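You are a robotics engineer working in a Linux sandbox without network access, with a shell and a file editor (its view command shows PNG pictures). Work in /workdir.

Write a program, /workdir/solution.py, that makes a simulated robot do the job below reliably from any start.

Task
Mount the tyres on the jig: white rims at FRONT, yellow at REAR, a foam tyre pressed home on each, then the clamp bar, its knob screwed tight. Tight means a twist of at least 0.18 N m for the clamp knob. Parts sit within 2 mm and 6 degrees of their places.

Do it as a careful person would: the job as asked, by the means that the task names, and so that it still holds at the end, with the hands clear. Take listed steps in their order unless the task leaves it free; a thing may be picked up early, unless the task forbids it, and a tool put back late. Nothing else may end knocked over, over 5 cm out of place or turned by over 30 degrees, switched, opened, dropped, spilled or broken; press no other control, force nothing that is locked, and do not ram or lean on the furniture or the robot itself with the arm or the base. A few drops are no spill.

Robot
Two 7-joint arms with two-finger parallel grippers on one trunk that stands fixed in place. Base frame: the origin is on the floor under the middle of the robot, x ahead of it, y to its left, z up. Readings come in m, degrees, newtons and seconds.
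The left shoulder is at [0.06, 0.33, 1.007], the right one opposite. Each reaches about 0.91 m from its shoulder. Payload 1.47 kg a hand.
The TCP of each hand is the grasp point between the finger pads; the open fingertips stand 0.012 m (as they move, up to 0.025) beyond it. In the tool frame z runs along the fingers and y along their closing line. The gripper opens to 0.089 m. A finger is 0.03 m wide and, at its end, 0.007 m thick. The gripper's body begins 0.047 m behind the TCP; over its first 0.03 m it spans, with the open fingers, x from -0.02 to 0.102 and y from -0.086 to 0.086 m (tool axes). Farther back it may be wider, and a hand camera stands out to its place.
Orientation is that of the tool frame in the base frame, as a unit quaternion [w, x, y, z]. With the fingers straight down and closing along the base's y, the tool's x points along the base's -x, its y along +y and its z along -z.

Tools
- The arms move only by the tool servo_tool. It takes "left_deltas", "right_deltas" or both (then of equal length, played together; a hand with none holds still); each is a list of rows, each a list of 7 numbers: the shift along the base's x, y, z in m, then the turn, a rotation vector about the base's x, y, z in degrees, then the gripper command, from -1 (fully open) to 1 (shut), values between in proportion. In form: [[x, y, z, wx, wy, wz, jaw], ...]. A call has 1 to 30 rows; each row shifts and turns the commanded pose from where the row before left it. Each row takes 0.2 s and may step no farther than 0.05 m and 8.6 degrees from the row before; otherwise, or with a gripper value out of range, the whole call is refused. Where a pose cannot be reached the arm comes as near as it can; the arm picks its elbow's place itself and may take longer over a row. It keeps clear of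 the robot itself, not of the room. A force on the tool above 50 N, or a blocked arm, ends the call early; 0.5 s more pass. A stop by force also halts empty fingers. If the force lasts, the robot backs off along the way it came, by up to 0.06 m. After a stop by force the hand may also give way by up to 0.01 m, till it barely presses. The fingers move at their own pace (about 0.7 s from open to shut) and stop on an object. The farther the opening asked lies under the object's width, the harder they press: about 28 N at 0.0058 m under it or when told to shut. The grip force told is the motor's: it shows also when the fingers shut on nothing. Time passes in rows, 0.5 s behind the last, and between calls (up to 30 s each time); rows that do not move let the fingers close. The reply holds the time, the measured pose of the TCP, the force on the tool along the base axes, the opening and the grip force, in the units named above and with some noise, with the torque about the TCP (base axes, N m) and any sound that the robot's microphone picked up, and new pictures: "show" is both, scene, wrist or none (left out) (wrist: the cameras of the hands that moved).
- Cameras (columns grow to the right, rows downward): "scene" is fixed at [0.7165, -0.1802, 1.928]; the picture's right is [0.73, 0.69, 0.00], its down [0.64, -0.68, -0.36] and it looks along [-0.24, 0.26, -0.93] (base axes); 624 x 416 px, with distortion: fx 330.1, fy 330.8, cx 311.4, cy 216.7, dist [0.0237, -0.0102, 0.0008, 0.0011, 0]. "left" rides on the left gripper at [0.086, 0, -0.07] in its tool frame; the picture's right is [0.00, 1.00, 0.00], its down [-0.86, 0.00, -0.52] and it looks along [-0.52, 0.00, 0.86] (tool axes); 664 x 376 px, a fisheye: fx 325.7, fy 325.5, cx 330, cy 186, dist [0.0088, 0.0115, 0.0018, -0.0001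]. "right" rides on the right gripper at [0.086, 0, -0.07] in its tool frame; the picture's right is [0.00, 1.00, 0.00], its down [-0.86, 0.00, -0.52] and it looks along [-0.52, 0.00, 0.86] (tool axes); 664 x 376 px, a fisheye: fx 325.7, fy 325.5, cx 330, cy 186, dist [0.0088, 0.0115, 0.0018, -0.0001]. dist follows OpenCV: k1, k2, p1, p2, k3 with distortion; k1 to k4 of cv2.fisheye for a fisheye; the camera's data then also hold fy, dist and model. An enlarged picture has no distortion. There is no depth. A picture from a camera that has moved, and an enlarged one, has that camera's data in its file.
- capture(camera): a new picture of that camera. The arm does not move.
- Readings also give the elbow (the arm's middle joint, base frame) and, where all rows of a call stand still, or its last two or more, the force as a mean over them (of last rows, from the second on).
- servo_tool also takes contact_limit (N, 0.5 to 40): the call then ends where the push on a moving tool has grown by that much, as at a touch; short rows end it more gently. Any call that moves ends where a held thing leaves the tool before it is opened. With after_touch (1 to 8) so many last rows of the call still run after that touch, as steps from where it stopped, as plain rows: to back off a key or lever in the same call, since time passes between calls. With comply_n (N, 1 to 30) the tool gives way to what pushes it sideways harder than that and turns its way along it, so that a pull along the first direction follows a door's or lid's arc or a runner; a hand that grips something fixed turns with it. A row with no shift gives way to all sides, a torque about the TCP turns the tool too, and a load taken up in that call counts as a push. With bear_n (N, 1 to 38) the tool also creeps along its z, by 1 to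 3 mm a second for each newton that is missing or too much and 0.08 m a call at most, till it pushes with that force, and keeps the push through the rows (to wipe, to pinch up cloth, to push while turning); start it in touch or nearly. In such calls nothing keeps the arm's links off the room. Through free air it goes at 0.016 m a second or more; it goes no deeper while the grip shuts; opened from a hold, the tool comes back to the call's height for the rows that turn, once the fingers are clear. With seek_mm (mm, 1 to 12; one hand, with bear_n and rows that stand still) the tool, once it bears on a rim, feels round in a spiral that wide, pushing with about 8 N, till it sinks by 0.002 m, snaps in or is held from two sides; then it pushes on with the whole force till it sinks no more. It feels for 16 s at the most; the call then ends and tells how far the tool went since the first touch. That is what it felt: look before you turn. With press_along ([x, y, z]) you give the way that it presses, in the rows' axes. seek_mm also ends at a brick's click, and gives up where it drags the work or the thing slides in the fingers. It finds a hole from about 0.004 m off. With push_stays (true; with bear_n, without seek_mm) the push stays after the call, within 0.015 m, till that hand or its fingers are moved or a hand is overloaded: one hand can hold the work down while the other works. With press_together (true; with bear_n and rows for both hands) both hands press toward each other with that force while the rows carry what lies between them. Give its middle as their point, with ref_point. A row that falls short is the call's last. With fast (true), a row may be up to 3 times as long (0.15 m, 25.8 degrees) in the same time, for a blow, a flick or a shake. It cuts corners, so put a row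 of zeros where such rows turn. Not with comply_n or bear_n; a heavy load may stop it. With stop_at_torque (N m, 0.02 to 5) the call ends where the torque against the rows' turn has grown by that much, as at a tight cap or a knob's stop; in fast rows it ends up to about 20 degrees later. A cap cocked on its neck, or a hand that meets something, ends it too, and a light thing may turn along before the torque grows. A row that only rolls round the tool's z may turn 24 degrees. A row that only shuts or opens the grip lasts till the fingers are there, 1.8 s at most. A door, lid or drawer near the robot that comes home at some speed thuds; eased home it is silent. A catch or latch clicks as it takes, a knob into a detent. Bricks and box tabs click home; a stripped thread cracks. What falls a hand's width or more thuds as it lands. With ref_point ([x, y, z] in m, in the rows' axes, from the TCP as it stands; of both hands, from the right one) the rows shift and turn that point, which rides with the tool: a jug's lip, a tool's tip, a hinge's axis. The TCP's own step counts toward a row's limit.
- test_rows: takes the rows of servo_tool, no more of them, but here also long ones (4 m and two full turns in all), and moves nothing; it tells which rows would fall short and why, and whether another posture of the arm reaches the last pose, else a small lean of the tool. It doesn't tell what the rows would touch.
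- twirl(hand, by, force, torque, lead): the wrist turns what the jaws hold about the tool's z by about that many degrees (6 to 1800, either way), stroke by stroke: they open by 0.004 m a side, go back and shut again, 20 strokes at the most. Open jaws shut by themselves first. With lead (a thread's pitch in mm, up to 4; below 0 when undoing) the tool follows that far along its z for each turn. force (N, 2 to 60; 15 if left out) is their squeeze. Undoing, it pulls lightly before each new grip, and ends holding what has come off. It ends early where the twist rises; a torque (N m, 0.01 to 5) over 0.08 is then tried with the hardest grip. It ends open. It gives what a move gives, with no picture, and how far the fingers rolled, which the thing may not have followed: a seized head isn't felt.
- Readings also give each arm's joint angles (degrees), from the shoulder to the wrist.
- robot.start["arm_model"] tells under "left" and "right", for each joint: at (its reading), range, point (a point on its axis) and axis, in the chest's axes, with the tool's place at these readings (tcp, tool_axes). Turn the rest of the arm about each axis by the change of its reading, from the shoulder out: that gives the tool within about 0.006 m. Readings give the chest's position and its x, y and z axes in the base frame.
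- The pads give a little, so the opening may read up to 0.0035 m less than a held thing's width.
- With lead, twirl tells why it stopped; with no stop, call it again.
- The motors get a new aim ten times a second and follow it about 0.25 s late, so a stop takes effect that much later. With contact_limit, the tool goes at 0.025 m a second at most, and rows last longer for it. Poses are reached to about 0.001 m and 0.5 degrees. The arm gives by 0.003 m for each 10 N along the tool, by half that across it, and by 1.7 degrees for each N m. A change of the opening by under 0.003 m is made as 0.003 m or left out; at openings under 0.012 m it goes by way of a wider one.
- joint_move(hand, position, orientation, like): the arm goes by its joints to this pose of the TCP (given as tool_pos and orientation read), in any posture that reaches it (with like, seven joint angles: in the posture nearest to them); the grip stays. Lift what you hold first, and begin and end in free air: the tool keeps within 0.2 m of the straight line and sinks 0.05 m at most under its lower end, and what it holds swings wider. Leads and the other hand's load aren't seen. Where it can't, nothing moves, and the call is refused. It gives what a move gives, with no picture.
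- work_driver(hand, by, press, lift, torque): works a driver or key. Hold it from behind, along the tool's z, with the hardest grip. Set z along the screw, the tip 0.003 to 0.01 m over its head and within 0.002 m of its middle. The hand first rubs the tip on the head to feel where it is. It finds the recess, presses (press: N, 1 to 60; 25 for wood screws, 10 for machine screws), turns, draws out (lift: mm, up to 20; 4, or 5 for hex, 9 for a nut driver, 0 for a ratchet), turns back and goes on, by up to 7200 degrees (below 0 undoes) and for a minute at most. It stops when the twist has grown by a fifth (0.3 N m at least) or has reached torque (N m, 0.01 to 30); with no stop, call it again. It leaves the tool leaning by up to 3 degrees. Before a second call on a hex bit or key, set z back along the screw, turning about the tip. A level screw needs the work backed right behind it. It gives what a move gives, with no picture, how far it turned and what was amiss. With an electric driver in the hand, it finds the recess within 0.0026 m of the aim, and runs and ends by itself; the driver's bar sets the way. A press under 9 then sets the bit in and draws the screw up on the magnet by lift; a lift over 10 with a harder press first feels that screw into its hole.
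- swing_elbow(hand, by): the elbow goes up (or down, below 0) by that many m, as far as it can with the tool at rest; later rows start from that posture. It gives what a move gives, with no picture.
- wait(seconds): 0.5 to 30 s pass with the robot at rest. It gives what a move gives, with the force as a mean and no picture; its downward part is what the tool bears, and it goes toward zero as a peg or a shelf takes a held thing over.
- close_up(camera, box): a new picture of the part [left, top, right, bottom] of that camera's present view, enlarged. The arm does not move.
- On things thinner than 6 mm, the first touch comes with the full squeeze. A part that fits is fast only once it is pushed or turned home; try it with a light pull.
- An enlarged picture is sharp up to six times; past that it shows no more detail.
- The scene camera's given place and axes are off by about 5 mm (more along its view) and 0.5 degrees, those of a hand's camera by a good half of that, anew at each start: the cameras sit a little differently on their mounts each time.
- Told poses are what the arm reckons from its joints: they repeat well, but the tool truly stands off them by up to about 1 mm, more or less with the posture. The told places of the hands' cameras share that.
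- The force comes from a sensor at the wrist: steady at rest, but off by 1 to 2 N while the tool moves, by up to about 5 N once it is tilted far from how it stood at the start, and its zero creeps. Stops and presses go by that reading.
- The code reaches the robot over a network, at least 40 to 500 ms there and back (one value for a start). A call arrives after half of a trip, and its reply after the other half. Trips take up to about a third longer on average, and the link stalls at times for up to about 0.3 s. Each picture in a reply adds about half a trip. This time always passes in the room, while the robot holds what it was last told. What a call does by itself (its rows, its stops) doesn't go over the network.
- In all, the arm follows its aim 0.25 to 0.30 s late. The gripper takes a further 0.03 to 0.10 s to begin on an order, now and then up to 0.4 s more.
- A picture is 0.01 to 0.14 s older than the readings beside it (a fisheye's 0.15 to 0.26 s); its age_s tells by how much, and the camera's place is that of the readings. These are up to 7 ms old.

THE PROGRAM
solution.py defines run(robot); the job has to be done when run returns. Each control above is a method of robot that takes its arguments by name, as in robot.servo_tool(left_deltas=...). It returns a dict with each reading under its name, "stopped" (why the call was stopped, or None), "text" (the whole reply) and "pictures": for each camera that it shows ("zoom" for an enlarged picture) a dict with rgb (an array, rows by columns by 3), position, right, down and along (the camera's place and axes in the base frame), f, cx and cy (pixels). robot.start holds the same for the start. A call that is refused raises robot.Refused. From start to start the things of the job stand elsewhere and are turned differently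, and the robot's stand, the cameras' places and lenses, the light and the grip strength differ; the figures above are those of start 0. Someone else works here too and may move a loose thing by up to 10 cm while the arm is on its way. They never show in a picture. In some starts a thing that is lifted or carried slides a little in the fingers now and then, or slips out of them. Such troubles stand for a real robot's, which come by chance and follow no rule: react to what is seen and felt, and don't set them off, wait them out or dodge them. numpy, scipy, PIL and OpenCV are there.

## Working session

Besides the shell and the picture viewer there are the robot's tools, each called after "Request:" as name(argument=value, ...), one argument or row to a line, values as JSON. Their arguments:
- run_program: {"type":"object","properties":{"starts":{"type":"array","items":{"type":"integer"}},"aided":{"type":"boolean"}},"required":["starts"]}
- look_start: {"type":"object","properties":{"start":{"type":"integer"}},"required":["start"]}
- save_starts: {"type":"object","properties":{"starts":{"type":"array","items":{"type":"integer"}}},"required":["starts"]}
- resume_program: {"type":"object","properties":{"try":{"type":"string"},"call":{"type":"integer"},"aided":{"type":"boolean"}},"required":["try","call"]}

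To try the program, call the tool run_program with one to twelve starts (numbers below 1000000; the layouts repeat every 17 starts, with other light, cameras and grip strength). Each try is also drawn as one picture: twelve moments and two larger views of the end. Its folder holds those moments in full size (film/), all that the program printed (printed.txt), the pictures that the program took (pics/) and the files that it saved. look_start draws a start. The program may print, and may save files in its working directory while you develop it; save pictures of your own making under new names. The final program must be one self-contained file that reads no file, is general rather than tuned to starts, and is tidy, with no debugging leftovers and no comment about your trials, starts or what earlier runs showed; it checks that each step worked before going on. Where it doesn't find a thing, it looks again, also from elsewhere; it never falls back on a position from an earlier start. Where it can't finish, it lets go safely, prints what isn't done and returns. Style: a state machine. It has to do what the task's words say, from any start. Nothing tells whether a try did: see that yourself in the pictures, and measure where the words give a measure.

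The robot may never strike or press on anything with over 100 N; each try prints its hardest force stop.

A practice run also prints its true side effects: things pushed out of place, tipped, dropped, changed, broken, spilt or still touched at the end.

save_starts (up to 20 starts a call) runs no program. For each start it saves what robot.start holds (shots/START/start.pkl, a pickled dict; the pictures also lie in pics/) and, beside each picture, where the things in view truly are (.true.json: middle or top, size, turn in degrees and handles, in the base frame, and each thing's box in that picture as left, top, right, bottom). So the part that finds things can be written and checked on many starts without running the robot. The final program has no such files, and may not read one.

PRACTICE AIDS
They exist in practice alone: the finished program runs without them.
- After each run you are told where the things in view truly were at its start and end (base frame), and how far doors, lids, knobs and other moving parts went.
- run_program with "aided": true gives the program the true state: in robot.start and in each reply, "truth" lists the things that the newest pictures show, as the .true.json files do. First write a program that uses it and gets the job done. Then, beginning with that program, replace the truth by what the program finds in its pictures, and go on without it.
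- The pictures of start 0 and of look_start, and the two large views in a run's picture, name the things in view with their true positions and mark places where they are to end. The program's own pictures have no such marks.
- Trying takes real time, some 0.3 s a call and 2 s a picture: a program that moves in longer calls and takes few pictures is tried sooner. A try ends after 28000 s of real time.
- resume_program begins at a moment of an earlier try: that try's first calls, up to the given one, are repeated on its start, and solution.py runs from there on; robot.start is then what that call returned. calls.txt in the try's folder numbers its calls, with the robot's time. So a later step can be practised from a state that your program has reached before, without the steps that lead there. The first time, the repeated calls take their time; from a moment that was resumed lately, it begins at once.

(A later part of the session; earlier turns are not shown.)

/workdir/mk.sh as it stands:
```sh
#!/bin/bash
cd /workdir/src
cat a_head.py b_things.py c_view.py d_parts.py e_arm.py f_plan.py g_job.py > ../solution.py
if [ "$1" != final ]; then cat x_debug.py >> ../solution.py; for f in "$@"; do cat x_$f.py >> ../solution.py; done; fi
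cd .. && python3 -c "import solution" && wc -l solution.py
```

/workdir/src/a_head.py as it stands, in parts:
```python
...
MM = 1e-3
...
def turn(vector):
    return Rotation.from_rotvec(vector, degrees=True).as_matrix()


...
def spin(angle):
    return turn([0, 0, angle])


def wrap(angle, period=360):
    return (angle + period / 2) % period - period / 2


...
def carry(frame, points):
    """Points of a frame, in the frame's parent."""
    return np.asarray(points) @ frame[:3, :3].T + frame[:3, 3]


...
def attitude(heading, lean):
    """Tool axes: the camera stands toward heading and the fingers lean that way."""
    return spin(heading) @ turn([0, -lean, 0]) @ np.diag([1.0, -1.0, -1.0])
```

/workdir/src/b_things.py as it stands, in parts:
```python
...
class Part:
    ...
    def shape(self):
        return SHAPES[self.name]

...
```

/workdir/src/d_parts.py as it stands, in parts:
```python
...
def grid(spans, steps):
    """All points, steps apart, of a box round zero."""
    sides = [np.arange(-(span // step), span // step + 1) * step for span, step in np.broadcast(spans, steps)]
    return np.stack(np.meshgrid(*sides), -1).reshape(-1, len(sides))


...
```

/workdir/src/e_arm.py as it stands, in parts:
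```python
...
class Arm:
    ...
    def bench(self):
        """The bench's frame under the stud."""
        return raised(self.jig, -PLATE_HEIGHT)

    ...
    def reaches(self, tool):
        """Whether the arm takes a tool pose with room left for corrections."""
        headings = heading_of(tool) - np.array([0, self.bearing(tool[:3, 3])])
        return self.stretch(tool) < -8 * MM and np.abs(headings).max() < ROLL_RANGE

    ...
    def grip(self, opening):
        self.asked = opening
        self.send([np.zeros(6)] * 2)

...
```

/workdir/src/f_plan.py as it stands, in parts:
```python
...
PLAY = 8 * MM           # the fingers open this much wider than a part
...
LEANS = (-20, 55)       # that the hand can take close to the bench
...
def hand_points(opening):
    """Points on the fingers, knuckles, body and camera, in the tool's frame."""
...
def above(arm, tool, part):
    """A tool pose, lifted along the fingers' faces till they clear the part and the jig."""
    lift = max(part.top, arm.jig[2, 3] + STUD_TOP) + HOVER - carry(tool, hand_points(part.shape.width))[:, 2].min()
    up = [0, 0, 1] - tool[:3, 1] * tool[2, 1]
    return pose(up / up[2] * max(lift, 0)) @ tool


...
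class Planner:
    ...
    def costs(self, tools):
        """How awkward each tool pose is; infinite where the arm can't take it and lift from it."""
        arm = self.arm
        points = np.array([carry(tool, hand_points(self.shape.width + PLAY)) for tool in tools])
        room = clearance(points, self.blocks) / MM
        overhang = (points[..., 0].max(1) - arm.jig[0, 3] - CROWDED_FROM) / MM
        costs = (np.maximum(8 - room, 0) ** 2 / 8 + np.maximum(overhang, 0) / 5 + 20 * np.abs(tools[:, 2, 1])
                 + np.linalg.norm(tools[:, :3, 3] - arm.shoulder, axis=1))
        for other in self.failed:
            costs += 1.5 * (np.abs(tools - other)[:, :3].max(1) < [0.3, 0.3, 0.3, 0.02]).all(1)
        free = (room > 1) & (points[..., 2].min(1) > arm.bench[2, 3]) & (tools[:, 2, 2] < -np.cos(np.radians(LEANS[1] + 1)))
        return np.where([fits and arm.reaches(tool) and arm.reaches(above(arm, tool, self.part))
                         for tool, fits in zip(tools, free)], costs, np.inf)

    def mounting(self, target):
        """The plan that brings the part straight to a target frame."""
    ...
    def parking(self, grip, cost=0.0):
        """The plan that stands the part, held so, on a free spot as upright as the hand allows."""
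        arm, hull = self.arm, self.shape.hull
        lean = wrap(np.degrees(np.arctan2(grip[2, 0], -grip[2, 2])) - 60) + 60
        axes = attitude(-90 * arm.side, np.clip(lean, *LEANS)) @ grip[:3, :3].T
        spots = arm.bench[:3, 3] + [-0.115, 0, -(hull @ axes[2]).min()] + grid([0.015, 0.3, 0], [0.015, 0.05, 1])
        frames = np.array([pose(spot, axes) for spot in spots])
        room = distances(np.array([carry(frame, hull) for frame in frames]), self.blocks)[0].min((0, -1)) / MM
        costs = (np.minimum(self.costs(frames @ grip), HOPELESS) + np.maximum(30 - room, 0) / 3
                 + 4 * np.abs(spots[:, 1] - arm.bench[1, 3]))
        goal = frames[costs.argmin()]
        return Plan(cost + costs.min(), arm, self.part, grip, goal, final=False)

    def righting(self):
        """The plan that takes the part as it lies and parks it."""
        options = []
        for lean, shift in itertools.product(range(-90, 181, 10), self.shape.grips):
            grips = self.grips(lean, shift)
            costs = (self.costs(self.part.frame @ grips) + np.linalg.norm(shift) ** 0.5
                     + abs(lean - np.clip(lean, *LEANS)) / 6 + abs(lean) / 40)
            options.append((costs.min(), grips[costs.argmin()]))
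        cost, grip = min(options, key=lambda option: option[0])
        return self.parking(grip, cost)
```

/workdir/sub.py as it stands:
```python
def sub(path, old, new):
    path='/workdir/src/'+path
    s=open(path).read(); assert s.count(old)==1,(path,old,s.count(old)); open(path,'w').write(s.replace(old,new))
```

```bash
cd /workdir; python3 - <<'E'
from sub import sub
sub('f_plan.py','''        free = (room > 1) & (points[..., 2].min(1) > arm.bench[2, 3]) & (tools[:, 2, 2] < -np.cos(np.radians(LEANS[1] + 1)))
        return np.where([fits and arm.reaches(tool) and arm.reaches(above(arm, tool, self.part))
                         for tool, fits in zip(tools, free)], costs, np.inf)
''','''        free = (room > 1) & (points[..., 2].min(1) > arm.bench[2, 3])
        return np.where([clear and LEANS[0] - 1 < lean_of(tool) < LEANS[1] + 1
                         and arm.reaches(tool) and arm.reaches(above(arm, tool, self.part))
                         for tool, clear in zip(tools, free)], costs, np.inf)
''')
sub('f_plan.py','''        lean = wrap(np.degrees(np.arctan2(grip[2, 0], -grip[2, 2])) - 60) + 60
        axes = attitude(-90 * arm.side, np.clip(lean, *LEANS)) @ grip[:3, :3].T
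        spots = arm.bench[:3, 3] + [-0.115, 0, -(hull @ axes[2]).min()] + grid([0.015, 0.3, 0], [0.015, 0.05, 1])
''','''        axes = attitude(-90 * arm.side, np.clip(lean_of(grip), *LEANS)) @ grip[:3, :3].T
        lowest = (np.vstack([hull, carry(grip, hand_points(self.shape.width + PLAY))]) @ axes[2]).min()
        spots = arm.bench[:3, 3] + [-0.115, 0, 0.1 * MM - lowest] + grid([0.015, 0.3, 0], [0.015, 0.05, 1])
''')
sub('f_plan.py','''np.maximum(30 - room, 0) / 3
                 + 4 * np.abs(spots[:, 1] - arm.bench[1, 3]))''','''np.maximum(20 - room, 0) / 2
                 + 4 * np.linalg.norm(spots - arm.bench[:3, 3], axis=1))''')
sub('a_head.py','''    return spin(heading) @ turn([0, -lean, 0]) @ np.diag([1.0, -1.0, -1.0])
''','''    return spin(heading) @ turn([0, -lean, 0]) @ np.diag([1.0, -1.0, -1.0])


def lean_of(tool):
    return np.degrees(np.arctan2(tool[2, 0], -tool[2, 2]))
''')
sub('f_plan.py','range(-90, 181, 10)','range(-170, 171, 10)')
E
./mk.sh drop; (python3 t21.py 1 > v/a.txt & python3 t21.py 2 > v/b.txt; wait); cat v/a.txt v/b.txt | cut -c1-210
```

```text
1514 solution.py
8 tyre t90 h162 [-120.  269.] 2s l c18 pick h-18 l50 > h-90 l-20 res 20 at [-100.    0.] | l c1 pick h90 l0 > h90 l0 MOUNT
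4 tyre t90 h-28 [ 72. -54.] 5s l c29 pick h-28 l30 > h-90 l55 res 65 at [-100. -100.] | l c18 pick h-90 l-20 > h-90 l55 res 15 at [-100. -100.] | l c1 pick h-53 l0 > h-75 l0 MOUNT
10 tyre t90 h-107 [-87. 150.] 3s l c19 pick h-107 l-20 > h-90 l55 res 15 at [-100.  250.] | l c6 pick h-45 l20 > h-45 l20 MOUNT
1  rim t90 h173 [109. 135.] 3s l c18 pick h-7 l50 > h-90 l-20 res 20 at [-100.    0.] | l c2 pick h90 l0 > h90 l0 MOUNT
8 tyre t90 h-80 [-115.  282.] 3s l c18 pick h-80 l-20 > h-90 l55 res 15 at [-100.    0.] | l c1 pick h-90 l0 > h-90 l0 MOUNT
9 tyre t90 h41 [  97. -276.] 5s r c33 pick h41 l50 > h90 l55 res 85 at [-100.  150.] | l c18 pick h90 l-20 > h-90 l55 res 15 at [-100.  200.] | l c1 pick h-90 l0 > h-90 l0 MOUNT
8 knob t90 h-15 [-143.   85.] 2s l c20 pick h-15 l-10 > h-90 l55 res 25 at [-100.    0.] | l c1 pick h-90 l0 > h-90 l0 MOUNT
13 knob t90 h-86 [75.  6.] 2s r c23 pick h-85 l-10 > h90 l55 res 25 at [-100.    0.] | l c1 pick h-90 l0 > h-90 l0 MOUNT
10  bar t90 h92 [-119.    0.] 0s DRAG
12 knob t180 h109 [-106. -251.] 5s r c35 pick h-131 l-20 > h90 l55 res 105 at [-100.    0.] | l c18 pick h90 l-20 > h-90 l55 res 15 at [-100.    0.] | l c1 pick h-90 l0 > h-90 l0 MOUNT
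3  rim t180 h130 [ 85. -17.] 5s l c35 pick h-147 l-20 > h-90 l55 res 105 at [-100.  -50.] | l c18 pick h-90 l-20 > h-90 l55 res 15 at [-100.  -50.] | r c2 pick h90 l0 > h90 l0 MOUNT
10  rim t180 h52 [ 42. 201.] 5s l c36 pick h-143 l-20 > h-90 l55 res 105 at [-100.  250.] | l c18 pick h-90 l-20 > h-90 l55 res 15 at [-100.  200.] | l c6 pick h-45 l20 > h-45 l20 MOUNT
0 knob t90 h167 [-118.  -11.] 5s l c24 pick h-13 l20 > h-90 l-20 res 50 at [-100.    0.] | l c18 pick h90 l-20 > h-90 l55 res 15 at [-100.    0.] | l c1 pick h-90 l0 > h-90 l0 MOUNT
5 knob t180 h32 [-153.  104.] 5s r c35 pick h-95 l-20 > h90 l55 res 105 at [-100.    0.] | r c18 pick h90 l-20 > h90 l55 res 15 at [-100.    0.] | r c1 pick h90 l0 > h90 l0 MOUNT
7 tyre t90 h118 [88. 96.] 3s l c23 pick h118 l-20 > h-90 l55 res 15 at [-100. -150.] | r c1 pick h90 l0 > h90 l0 MOUNT
15  rim t90 h97 [-101.  199.] 3s l c18 pick h97 l-20 > h-90 l55 res 15 at [-100.    0.] | r c2 pick h90 l0 > h90 l0 MOUNT
5  rim t180 h69 [-110.  -62.] 4s r c35 pick h-21 l-20 > h90 l55 res 105 at [-100.   50.] | r c18 pick h90 l-20 > h90 l55 res 15 at [-100. -100.] | r c1 pick h-90 l0 > h-90 l0 MOUNT
14 tyre t90 h-86 [ -42. -236.] 2s r c18 pick h-86 l-20 > h90 l55 res 15 at [-100.    0.] | l c1 pick h90 l0 > h90 l0 MOUNT
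0 tyre t90 h-25 [83. 79.] 4s l c30 pick h-25 l40 > h-90 l55 res 75 at [-100.  200.] | l c18 pick h-90 l-20 > h-90 l55 res 15 at [-100.  200.] | l c1 pick h-90 l0 > h-90 l0 MOUNT
10  rim t180 h179 [ -92. -146.] 5s l c36 pick h-31 l50 > h-90 l-20 res 110 at [-115.  250.] | l c19 pick h90 l-20 > h-90 l55 res 15 at [-130.  250.] | l c3 pick h-83 l10 > h-83 l10 MOUNT
5  rim t180 h95 [  35. -223.] 4s r c35 pick h147 l-20 > h90 l55 res 105 at [-100.   50.] | r c18 pick h90 l-20 > h90 l55 res 15 at [-100. -100.] | r c1 pick h-90 l0 > h-90 l0 MOUNT
4  rim t90 h31 [ 75. 136.] 5s l c29 pick h-149 l0 > h-90 l-20 res 70 at [-100.  -50.] | l c18 pick h90 l-20 > h-90 l55 res 15 at [-100.  -50.] | l c1 pick h-90 l0 > h-90 l0 MOUNT
9 tyre t90 h-19 [ -57. -234.] 2s r c18 pick h-19 l-20 > h90 l55 res 15 at [-100. -250.] | r c1 pick h-90 l0 > h-90 l0 MOUNT
0  rim t90 h93 [  7. 251.] 2s l c18 pick h93 l-20 > h-90 l55 res 15 at [-100. -100.] | r c2 pick h90 l0 > h90 l0 MOUNT
14  rim t90 h-28 [ 17. 280.] 2s l c22 pick h-28 l-20 > h-90 l55 res 15 at [-100.    0.] | l c2 pick h90 l0 > h90 l0 MOUNT
5 knob t90 h-39 [-108.  -92.] 2s r c19 pick h-39 l-10 > h90 l55 res 25 at [-100.    0.] | r c1 pick h90 l0 > h90 l0 MOUNT
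9 tyre t90 h138 [ 30. 210.] 2s l c18 pick h-42 l50 > h-90 l-20 res 20 at [-100.  200.] | r c1 pick h90 l0 > h90 l0 MOUNT
10  bar t90 h93 [-128.    0.] 0s DRAG
1  rim t90 h42 [-18. 279.] 2s l c18 pick h42 l-20 > h-90 l55 res 15 at [-100.    0.] | l c2 pick h90 l0 > h90 l0 MOUNT
9  rim t90 h-73 [-157.  196.] 3s l c20 pick h107 l50 > h-90 l-20 res 20 at [-100.    0.] | r c1 pick h90 l0 > h90 l0 MOUNT
11 tyre t90 h-159 [115. -32.] 3s l c18 pick h21 l50 > h-90 l-20 res 20 at [-100.  100.] | l c3 pick h45 l10 > h45 l10 MOUNT
1  rim t90 h8 [-158. -211.] 3s l c18 pick h8 l-20 > h-90 l55 res 15 at [-100.    0.] | l c2 pick h90 l0 > h90 l0 MOUNT
16  rim t180 h147 [ 109. -264.] 5s r c35 pick h5 l50 > h90 l-20 res 110 at [-100.    0.] | r c18 pick h-90 l-20 > h90 l55 res 15 at [-100.  -50.] | r c1 pick h90 l0 > h90 l0 MOUNT
7  bar t33 h86 [113.   0.] 0s DRAG
1  rim t90 h-34 [113.  63.] 5s l c35 pick h-34 l50 > h-90 l55 res 85 at [-100.   50.] | l c18 pick h-90 l-20 > h-90 l55 res 15 at [-100.    0.] | l c2 pick h90 l0 > h90 l0 MOUNT
10  rim t180 h-164 [87. 36.] 5s l c36 pick h-14 l50 > h-90 l-20 res 110 at [-115.  250.] | l c19 pick h90 l-20 > h-90 l55 res 15 at [-130.  250.] | l c3 pick h-83 l10 > h-83 l10 MOUNT
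1  bar t33 h89 [-92.   0.] 0s DRAG
6 tyre t90 h170 [ -85. -144.] 2s r c18 pick h-10 l50 > h90 l-20 res 20 at [-100. -200.] | r c1 pick h90 l0 > h90 l0 MOUNT
9 tyre t90 h-74 [ 22. 271.] 3s l c18 pick h-74 l-20 > h-90 l55 res 15 at [-100.  200.] | l c1 pick h-90 l0 > h-90 l0 MOUNT
0  rim t90 h64 [-22. 248.] 2s l c18 pick h64 l-20 > h-90 l55 res 15 at [-100. -100.] | r c2 pick h90 l0 > h90 l0 MOUNT
8  rim t90 h-156 [ 72. 278.] 2s l c18 pick h24 l50 > h-90 l-20 res 20 at [-100.    0.] | l c1 pick h90 l0 > h90 l0 MOUNT
12  rim t90 h82 [  94. -138.] 2s r c24 pick h82 l-20 > h90 l55 res 15 at [-100.    0.] | l c1 pick h-90 l0 > h-90 l0 MOUNT
13  rim t90 h-5 [  90. -154.] 4s r c33 pick h-5 l30 > h90 l55 res 65 at [-100.   50.] | l c18 pick h90 l-20 > h-90 l55 res 15 at [-100.   50.] | r c2 pick h90 l0 > h90 l0 MOUNT
16 tyre t90 h-52 [-107.  -16.] 2s r c18 pick h-52 l-20 > h90 l55 res 15 at [-100.  -50.] | r c1 pick h90 l0 > h90 l0 MOUNT
8  rim t180 h41 [-81. 284.] 4s l c35 pick h-139 l-20 > h-90 l55 res 105 at [-100.    0.] | l c18 pick h-90 l-20 > h-90 l55 res 15 at [-100.    0.] | l c1 pick h90 l0 > h90 l0 MOUNT
13  rim t90 h-176 [ 90. 274.] 2s l c18 pick h4 l50 > h-90 l-20 res 20 at [-100.    0.] | l c2 pick h-90 l0 > h-90 l0 MOUNT
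2  rim t90 h-24 [  7. 293.] 2s l c20 pick h-24 l-20 > h-90 l55 res 15 at [-100.    0.] | l c2 pick h90 l0 > h90 l0 MOUNT
2 knob t180 h176 [-91.  59.] 4s l c35 pick h123 l-20 > h-90 l55 res 105 at [-100.    0.] | l c18 pick h-90 l-20 > h-90 l55 res 15 at [-100.    0.] | l c1 pick h-90 l0 > h-90 l0 MOUNT
```

```bash
cd /workdir && ls && wc -l src/* && cat mk.sh && cat src/x_drop.py src/x_debug.py
```

```text
dv.py
ev1.py
ev2.py
ev3.py
ev4.py
geo.py
kin.py
lib0.py
lib1.py
log.txt
mk.sh
mont.py
mount3.npy
mount3b.npy
obs3.pkl
pic.py
pics
runs
shots
solution.py
src
src_v1
st1.py
start0
sub.py
t1.py
t10.py
t11.py
t12.py
t13.py
t14.py
t15.py
t16.py
t17.py
t18.py
t19.py
t2.py
t20.py
t21.py
t3.py
t4.py
t5.py
t6.py
t7.py
t8.py
t9.py
v
   98 src/a_head.py
  127 src/b_things.py
  155 src/c_view.py
  243 src/d_parts.py
  159 src/e_arm.py
  189 src/f_plan.py
  445 src/g_job.py
   27 src/x_coll2.py
   27 src/x_collect.py
   68 src/x_debug.py
   30 src/x_drop.py
 1568 total
#!/bin/bash
cd /workdir/src
cat a_head.py b_things.py c_view.py d_parts.py e_arm.py f_plan.py g_job.py > ../solution.py
if [ "$1" != final ]; then cat x_debug.py >> ../solution.py; for f in "$@"; do cat x_$f.py >> ../solution.py; done; fi
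cd .. && python3 -c "import solution" && wc -l solution.py


# ======== development: let parts go on purpose ========
import random as _r
_rng = _r.Random(); _drop = dict(at=None, job=None, tried=set(), n=0, where=None); _D = []
DROP_P, DROP_SPAN = 0.4, (2.0, 10.0)
def _arm_drop(j):
    _drop['job'] = j
    if _drop['n'] == 0 and not _drop['tried']: _rng.seed(int(j.robot.start['pictures']['scene']['rgb'].sum()))
    key = len(j.to_do)
    _drop['at'] = _T[0] + _rng.uniform(*DROP_SPAN) if key not in _drop['tried'] and _rng.random() < DROP_P else None
    _drop['tried'].add(key)
_wrap(Job, 'carry', before=_arm_drop)
_send = Arm.send
def _dsend(a, steps, settle=1, **limits):
    j = _drop['job']
    if _drop['at'] is None or not j.carrying: return _send(a, steps, settle, **limits)
    k = max(0, int((_drop['at'] - _T[0]) / 0.2))
    steps = [*steps, *np.zeros((settle, 6))]
    if k >= len(steps) + 2 or k > 26: return _send(a, steps, 0, **limits)
    _drop['at'] = None; _drop['n'] += 1
    jaw = lambda w: float(np.clip(1 - 2 * w / FULL_OPENING, -1, 1))
    steps = (steps + [np.zeros(6)] * 6)[:k + 3]
    if 'contact_limit' in limits or k == 0: steps = [np.zeros(6)] * 3; k = 0
    rows = [[*map(float, s), jaw(a.asked if i < k else j.plan.part.shape.width + 0.016)] for i, s in enumerate(steps)]
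    a.note(a.robot.servo_tool(**{a.name + '_deltas': rows}))
    a.stopped = 'let go on purpose'
    print(f'DROP {j.plan.part.name} at {(a.tool[:3,3]-a.jig[:3,3])*1e3}')
    return False
Arm.send = _dsend


# ======== development logging ========
np.set_printoptions(precision=1, suppress=True, linewidth=200)
import builtins as _b, pickle as _pk
_log = [None]
def print(*a, **k):
    if _log[0] is None: _log[0] = open('log.txt', 'w')
    _b.print(*a, **k, file=_log[0], flush=True)
    if not str(a[0]).startswith(' ') and '##' not in str(a[0]): _b.print(f'{_T[0]:.0f}', *a, **k)
_S = []
import time as _tm
_W0 = _tm.time(); _LIMIT = [2000]
_T = [0.0]; _N = [0]; _truth = []
def _wrap(cls, name, after=None, before=None):
    old = getattr(cls, name) if not isinstance(cls, dict) else cls[name]
    def new(*a, **k):
        if before: before(*a, **k)
        r = old(*a, **k)
        if after: after(r, *a, **k)
        return r
    if isinstance(cls, dict): cls[name] = new
    else: setattr(cls, name, new)
def _ang(f): return np.array([np.degrees(np.arcsin(-f[1, 2])), np.degrees(np.arcsin(f[0, 2])), heading_of(f)])
def _note(r, a, reply):
    _T[0] = reply['time_s']
    if _T[0] > _LIMIT[0] or _tm.time() - _W0 > 1500: print('WATCHDOG'); raise SystemExit
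    known = ('time_s', 'left_', 'right_', 'chest', 'left joints', 'right joints')
    extra = [l for l in reply.get('text', '').split('\n') if l and not l.startswith(known)]
    if _T[0] > 0:
        print(f"     {_T[0]:.1f} {a.name[0]} {a.tool[:3,3]*1e3} h{heading_of(a.tool):.1f} l{180-tilt_of(a.tool):.1f} F{a.force} Tz{a.torque[2]:.2f} op{a.opening*1e3:.1f} g{reply[a.name+'_finger_force']}", (a.stopped or '')[:110], [e for e in extra if not e.startswith('stop')] or '')
_wrap(Arm, 'note', _note)
for _s in State:
    if _s.value:
        _wrap(Job, _s.value, before=lambda j, _s=_s: print(f'{_T[0]:.0f} ## {_s.name} {j.to_do[0] if j.to_do else ""}'))
def _plan(r, j):
    p = j.plan
    if p and r is State.APPROACH:
        print(f'  PLAN {p.arm.name} {"" if p.final else "RIGHTING "}cost {p.cost:.1f} part {p.part.frame[:3,3]*1e3} lean {180-tilt_of(p.grip):.0f} h {heading_of(p.part.frame@p.grip):.0f}>{heading_of(p.goal@p.grip):.0f}')
_wrap(Job, 'choose', _plan)
_wrap(Job, 'calibrate', lambda r, j: [print('  CAL', a.name, a.jig[:3, 3] * 1e3, f'{heading_of(a.jig):.2f}', np.round(a.mount, 2).tolist()) for a in j.arms])
_wrap(Job, 'survey', lambda r, j: print('  LOOSE', [(p.name, (p.frame[:3, 3] * 1e3).round().tolist()) for p in j.loose]))
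_last = [None]
_wrap(globals(), 'locate', lambda r, *a, **k: _last.__setitem__(0, r))
def _sight(r, j, guess, leeway):
    f, s = _last[0]
    a = j.plan.arm
    _S.append(dict(t=_T[0], name=j.plan.part.name, guess=guess, leeway=leeway, tool=a.tool, mount=a.mount, arm=a.name, frame=f, score=s, jig=a.jig, grip=j.plan.grip, goal=j.plan.goal, eye=r[1].eye))
    _pk.dump(_S, open('sights.pkl', 'wb'))
    print(f'  SIGHT {j.plan.part.name} {s:.2f} at {f[:3,3]*1e3} ang {_ang(f)} d {(f[:3,3]-guess[:3,3])*1e3} {turn_vector(f[:3,:3]@guess[:3,:3].T)}')
_wrap(Job, 'sight', _sight)
_wrap(globals(), 'read_letters', lambda r, *a: _N.__setitem__(0, len(r[0])))
_wrap(Job, 'sight_goal', lambda r, j, v: print(f'  GOAL n{_N[0]} {(j.goal[:3,3]-j.plan.goal[:3,3])*1e3} {wrap(heading_of(j.goal)-heading_of(j.plan.goal)):.2f}'))
_wrap(Job, 'gap', lambda r, j: print(f'  GAP {j.plan.part.name} {r*1e3:.1f} off {((j.plan.arm.tool@j.held)[:2,3]-j.goal[:2,3])*1e3} in tool {j.plan.arm.tool[:3,:3].T@np.r_[((j.plan.arm.tool@j.held)[:2,3]-j.goal[:2,3])*1e3,0]} {j.plan.arm.name} snaps {j.plan.arm.snaps}'))
_wrap(Arm, 'twist', lambda r, a, ax: print(f'  TWIST {r:.3f}'))
_wrap(Job, 'measure_held', lambda r, j: print(f'  HELD {j.plan.arm.name} {j.plan.part.name} {(j.held[:3,3]-np.linalg.inv(j.plan.grip)[:3,3])*1e3} {turn_vector(j.held[:3,:3]@j.plan.grip[:3,:3])}'))

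def _fs(r, views, name, point, known):
    _F.append(dict(name=name, point=point, t=_T[0], known=[(p.name, p.frame) for p in known], truth=_truth[-1] if _truth else None, jig=pose([0, 0, point[2] - 0.02]),
                   views=[dict(rgb=v.rgb, eye=v.eye, axes=v.axes, focal=v.focal, centre=v.centre) for v in views]))
    _pk.dump(_F, open('drops.pkl', 'wb'))
    T = [f"{np.array(t['centre'])*1e3} t{t['tilt']}" for t in (_truth[-1] if _truth else []) if t['name'] == name and all(np.linalg.norm(t['centre'] - p.middle) > 0.008 for p in known if p.name == name)]
    print('STRAY', name, r and f'{r.middle*1e3} t{tilt_of(r.frame):.0f} {[round(float(support(v, v.edges, r.shape, r.frame)[0]), 2) for v in views]}', *T)
_F = []
_wrap(globals(), 'find_stray', _fs)
def _look(r, a, point, radius):
    if radius == 0.16 and 'truth' in a.robot.start: _truth.append(a.robot.capture(camera=a.name).get('truth'))
_wrap(Arm, 'look', _look)
```

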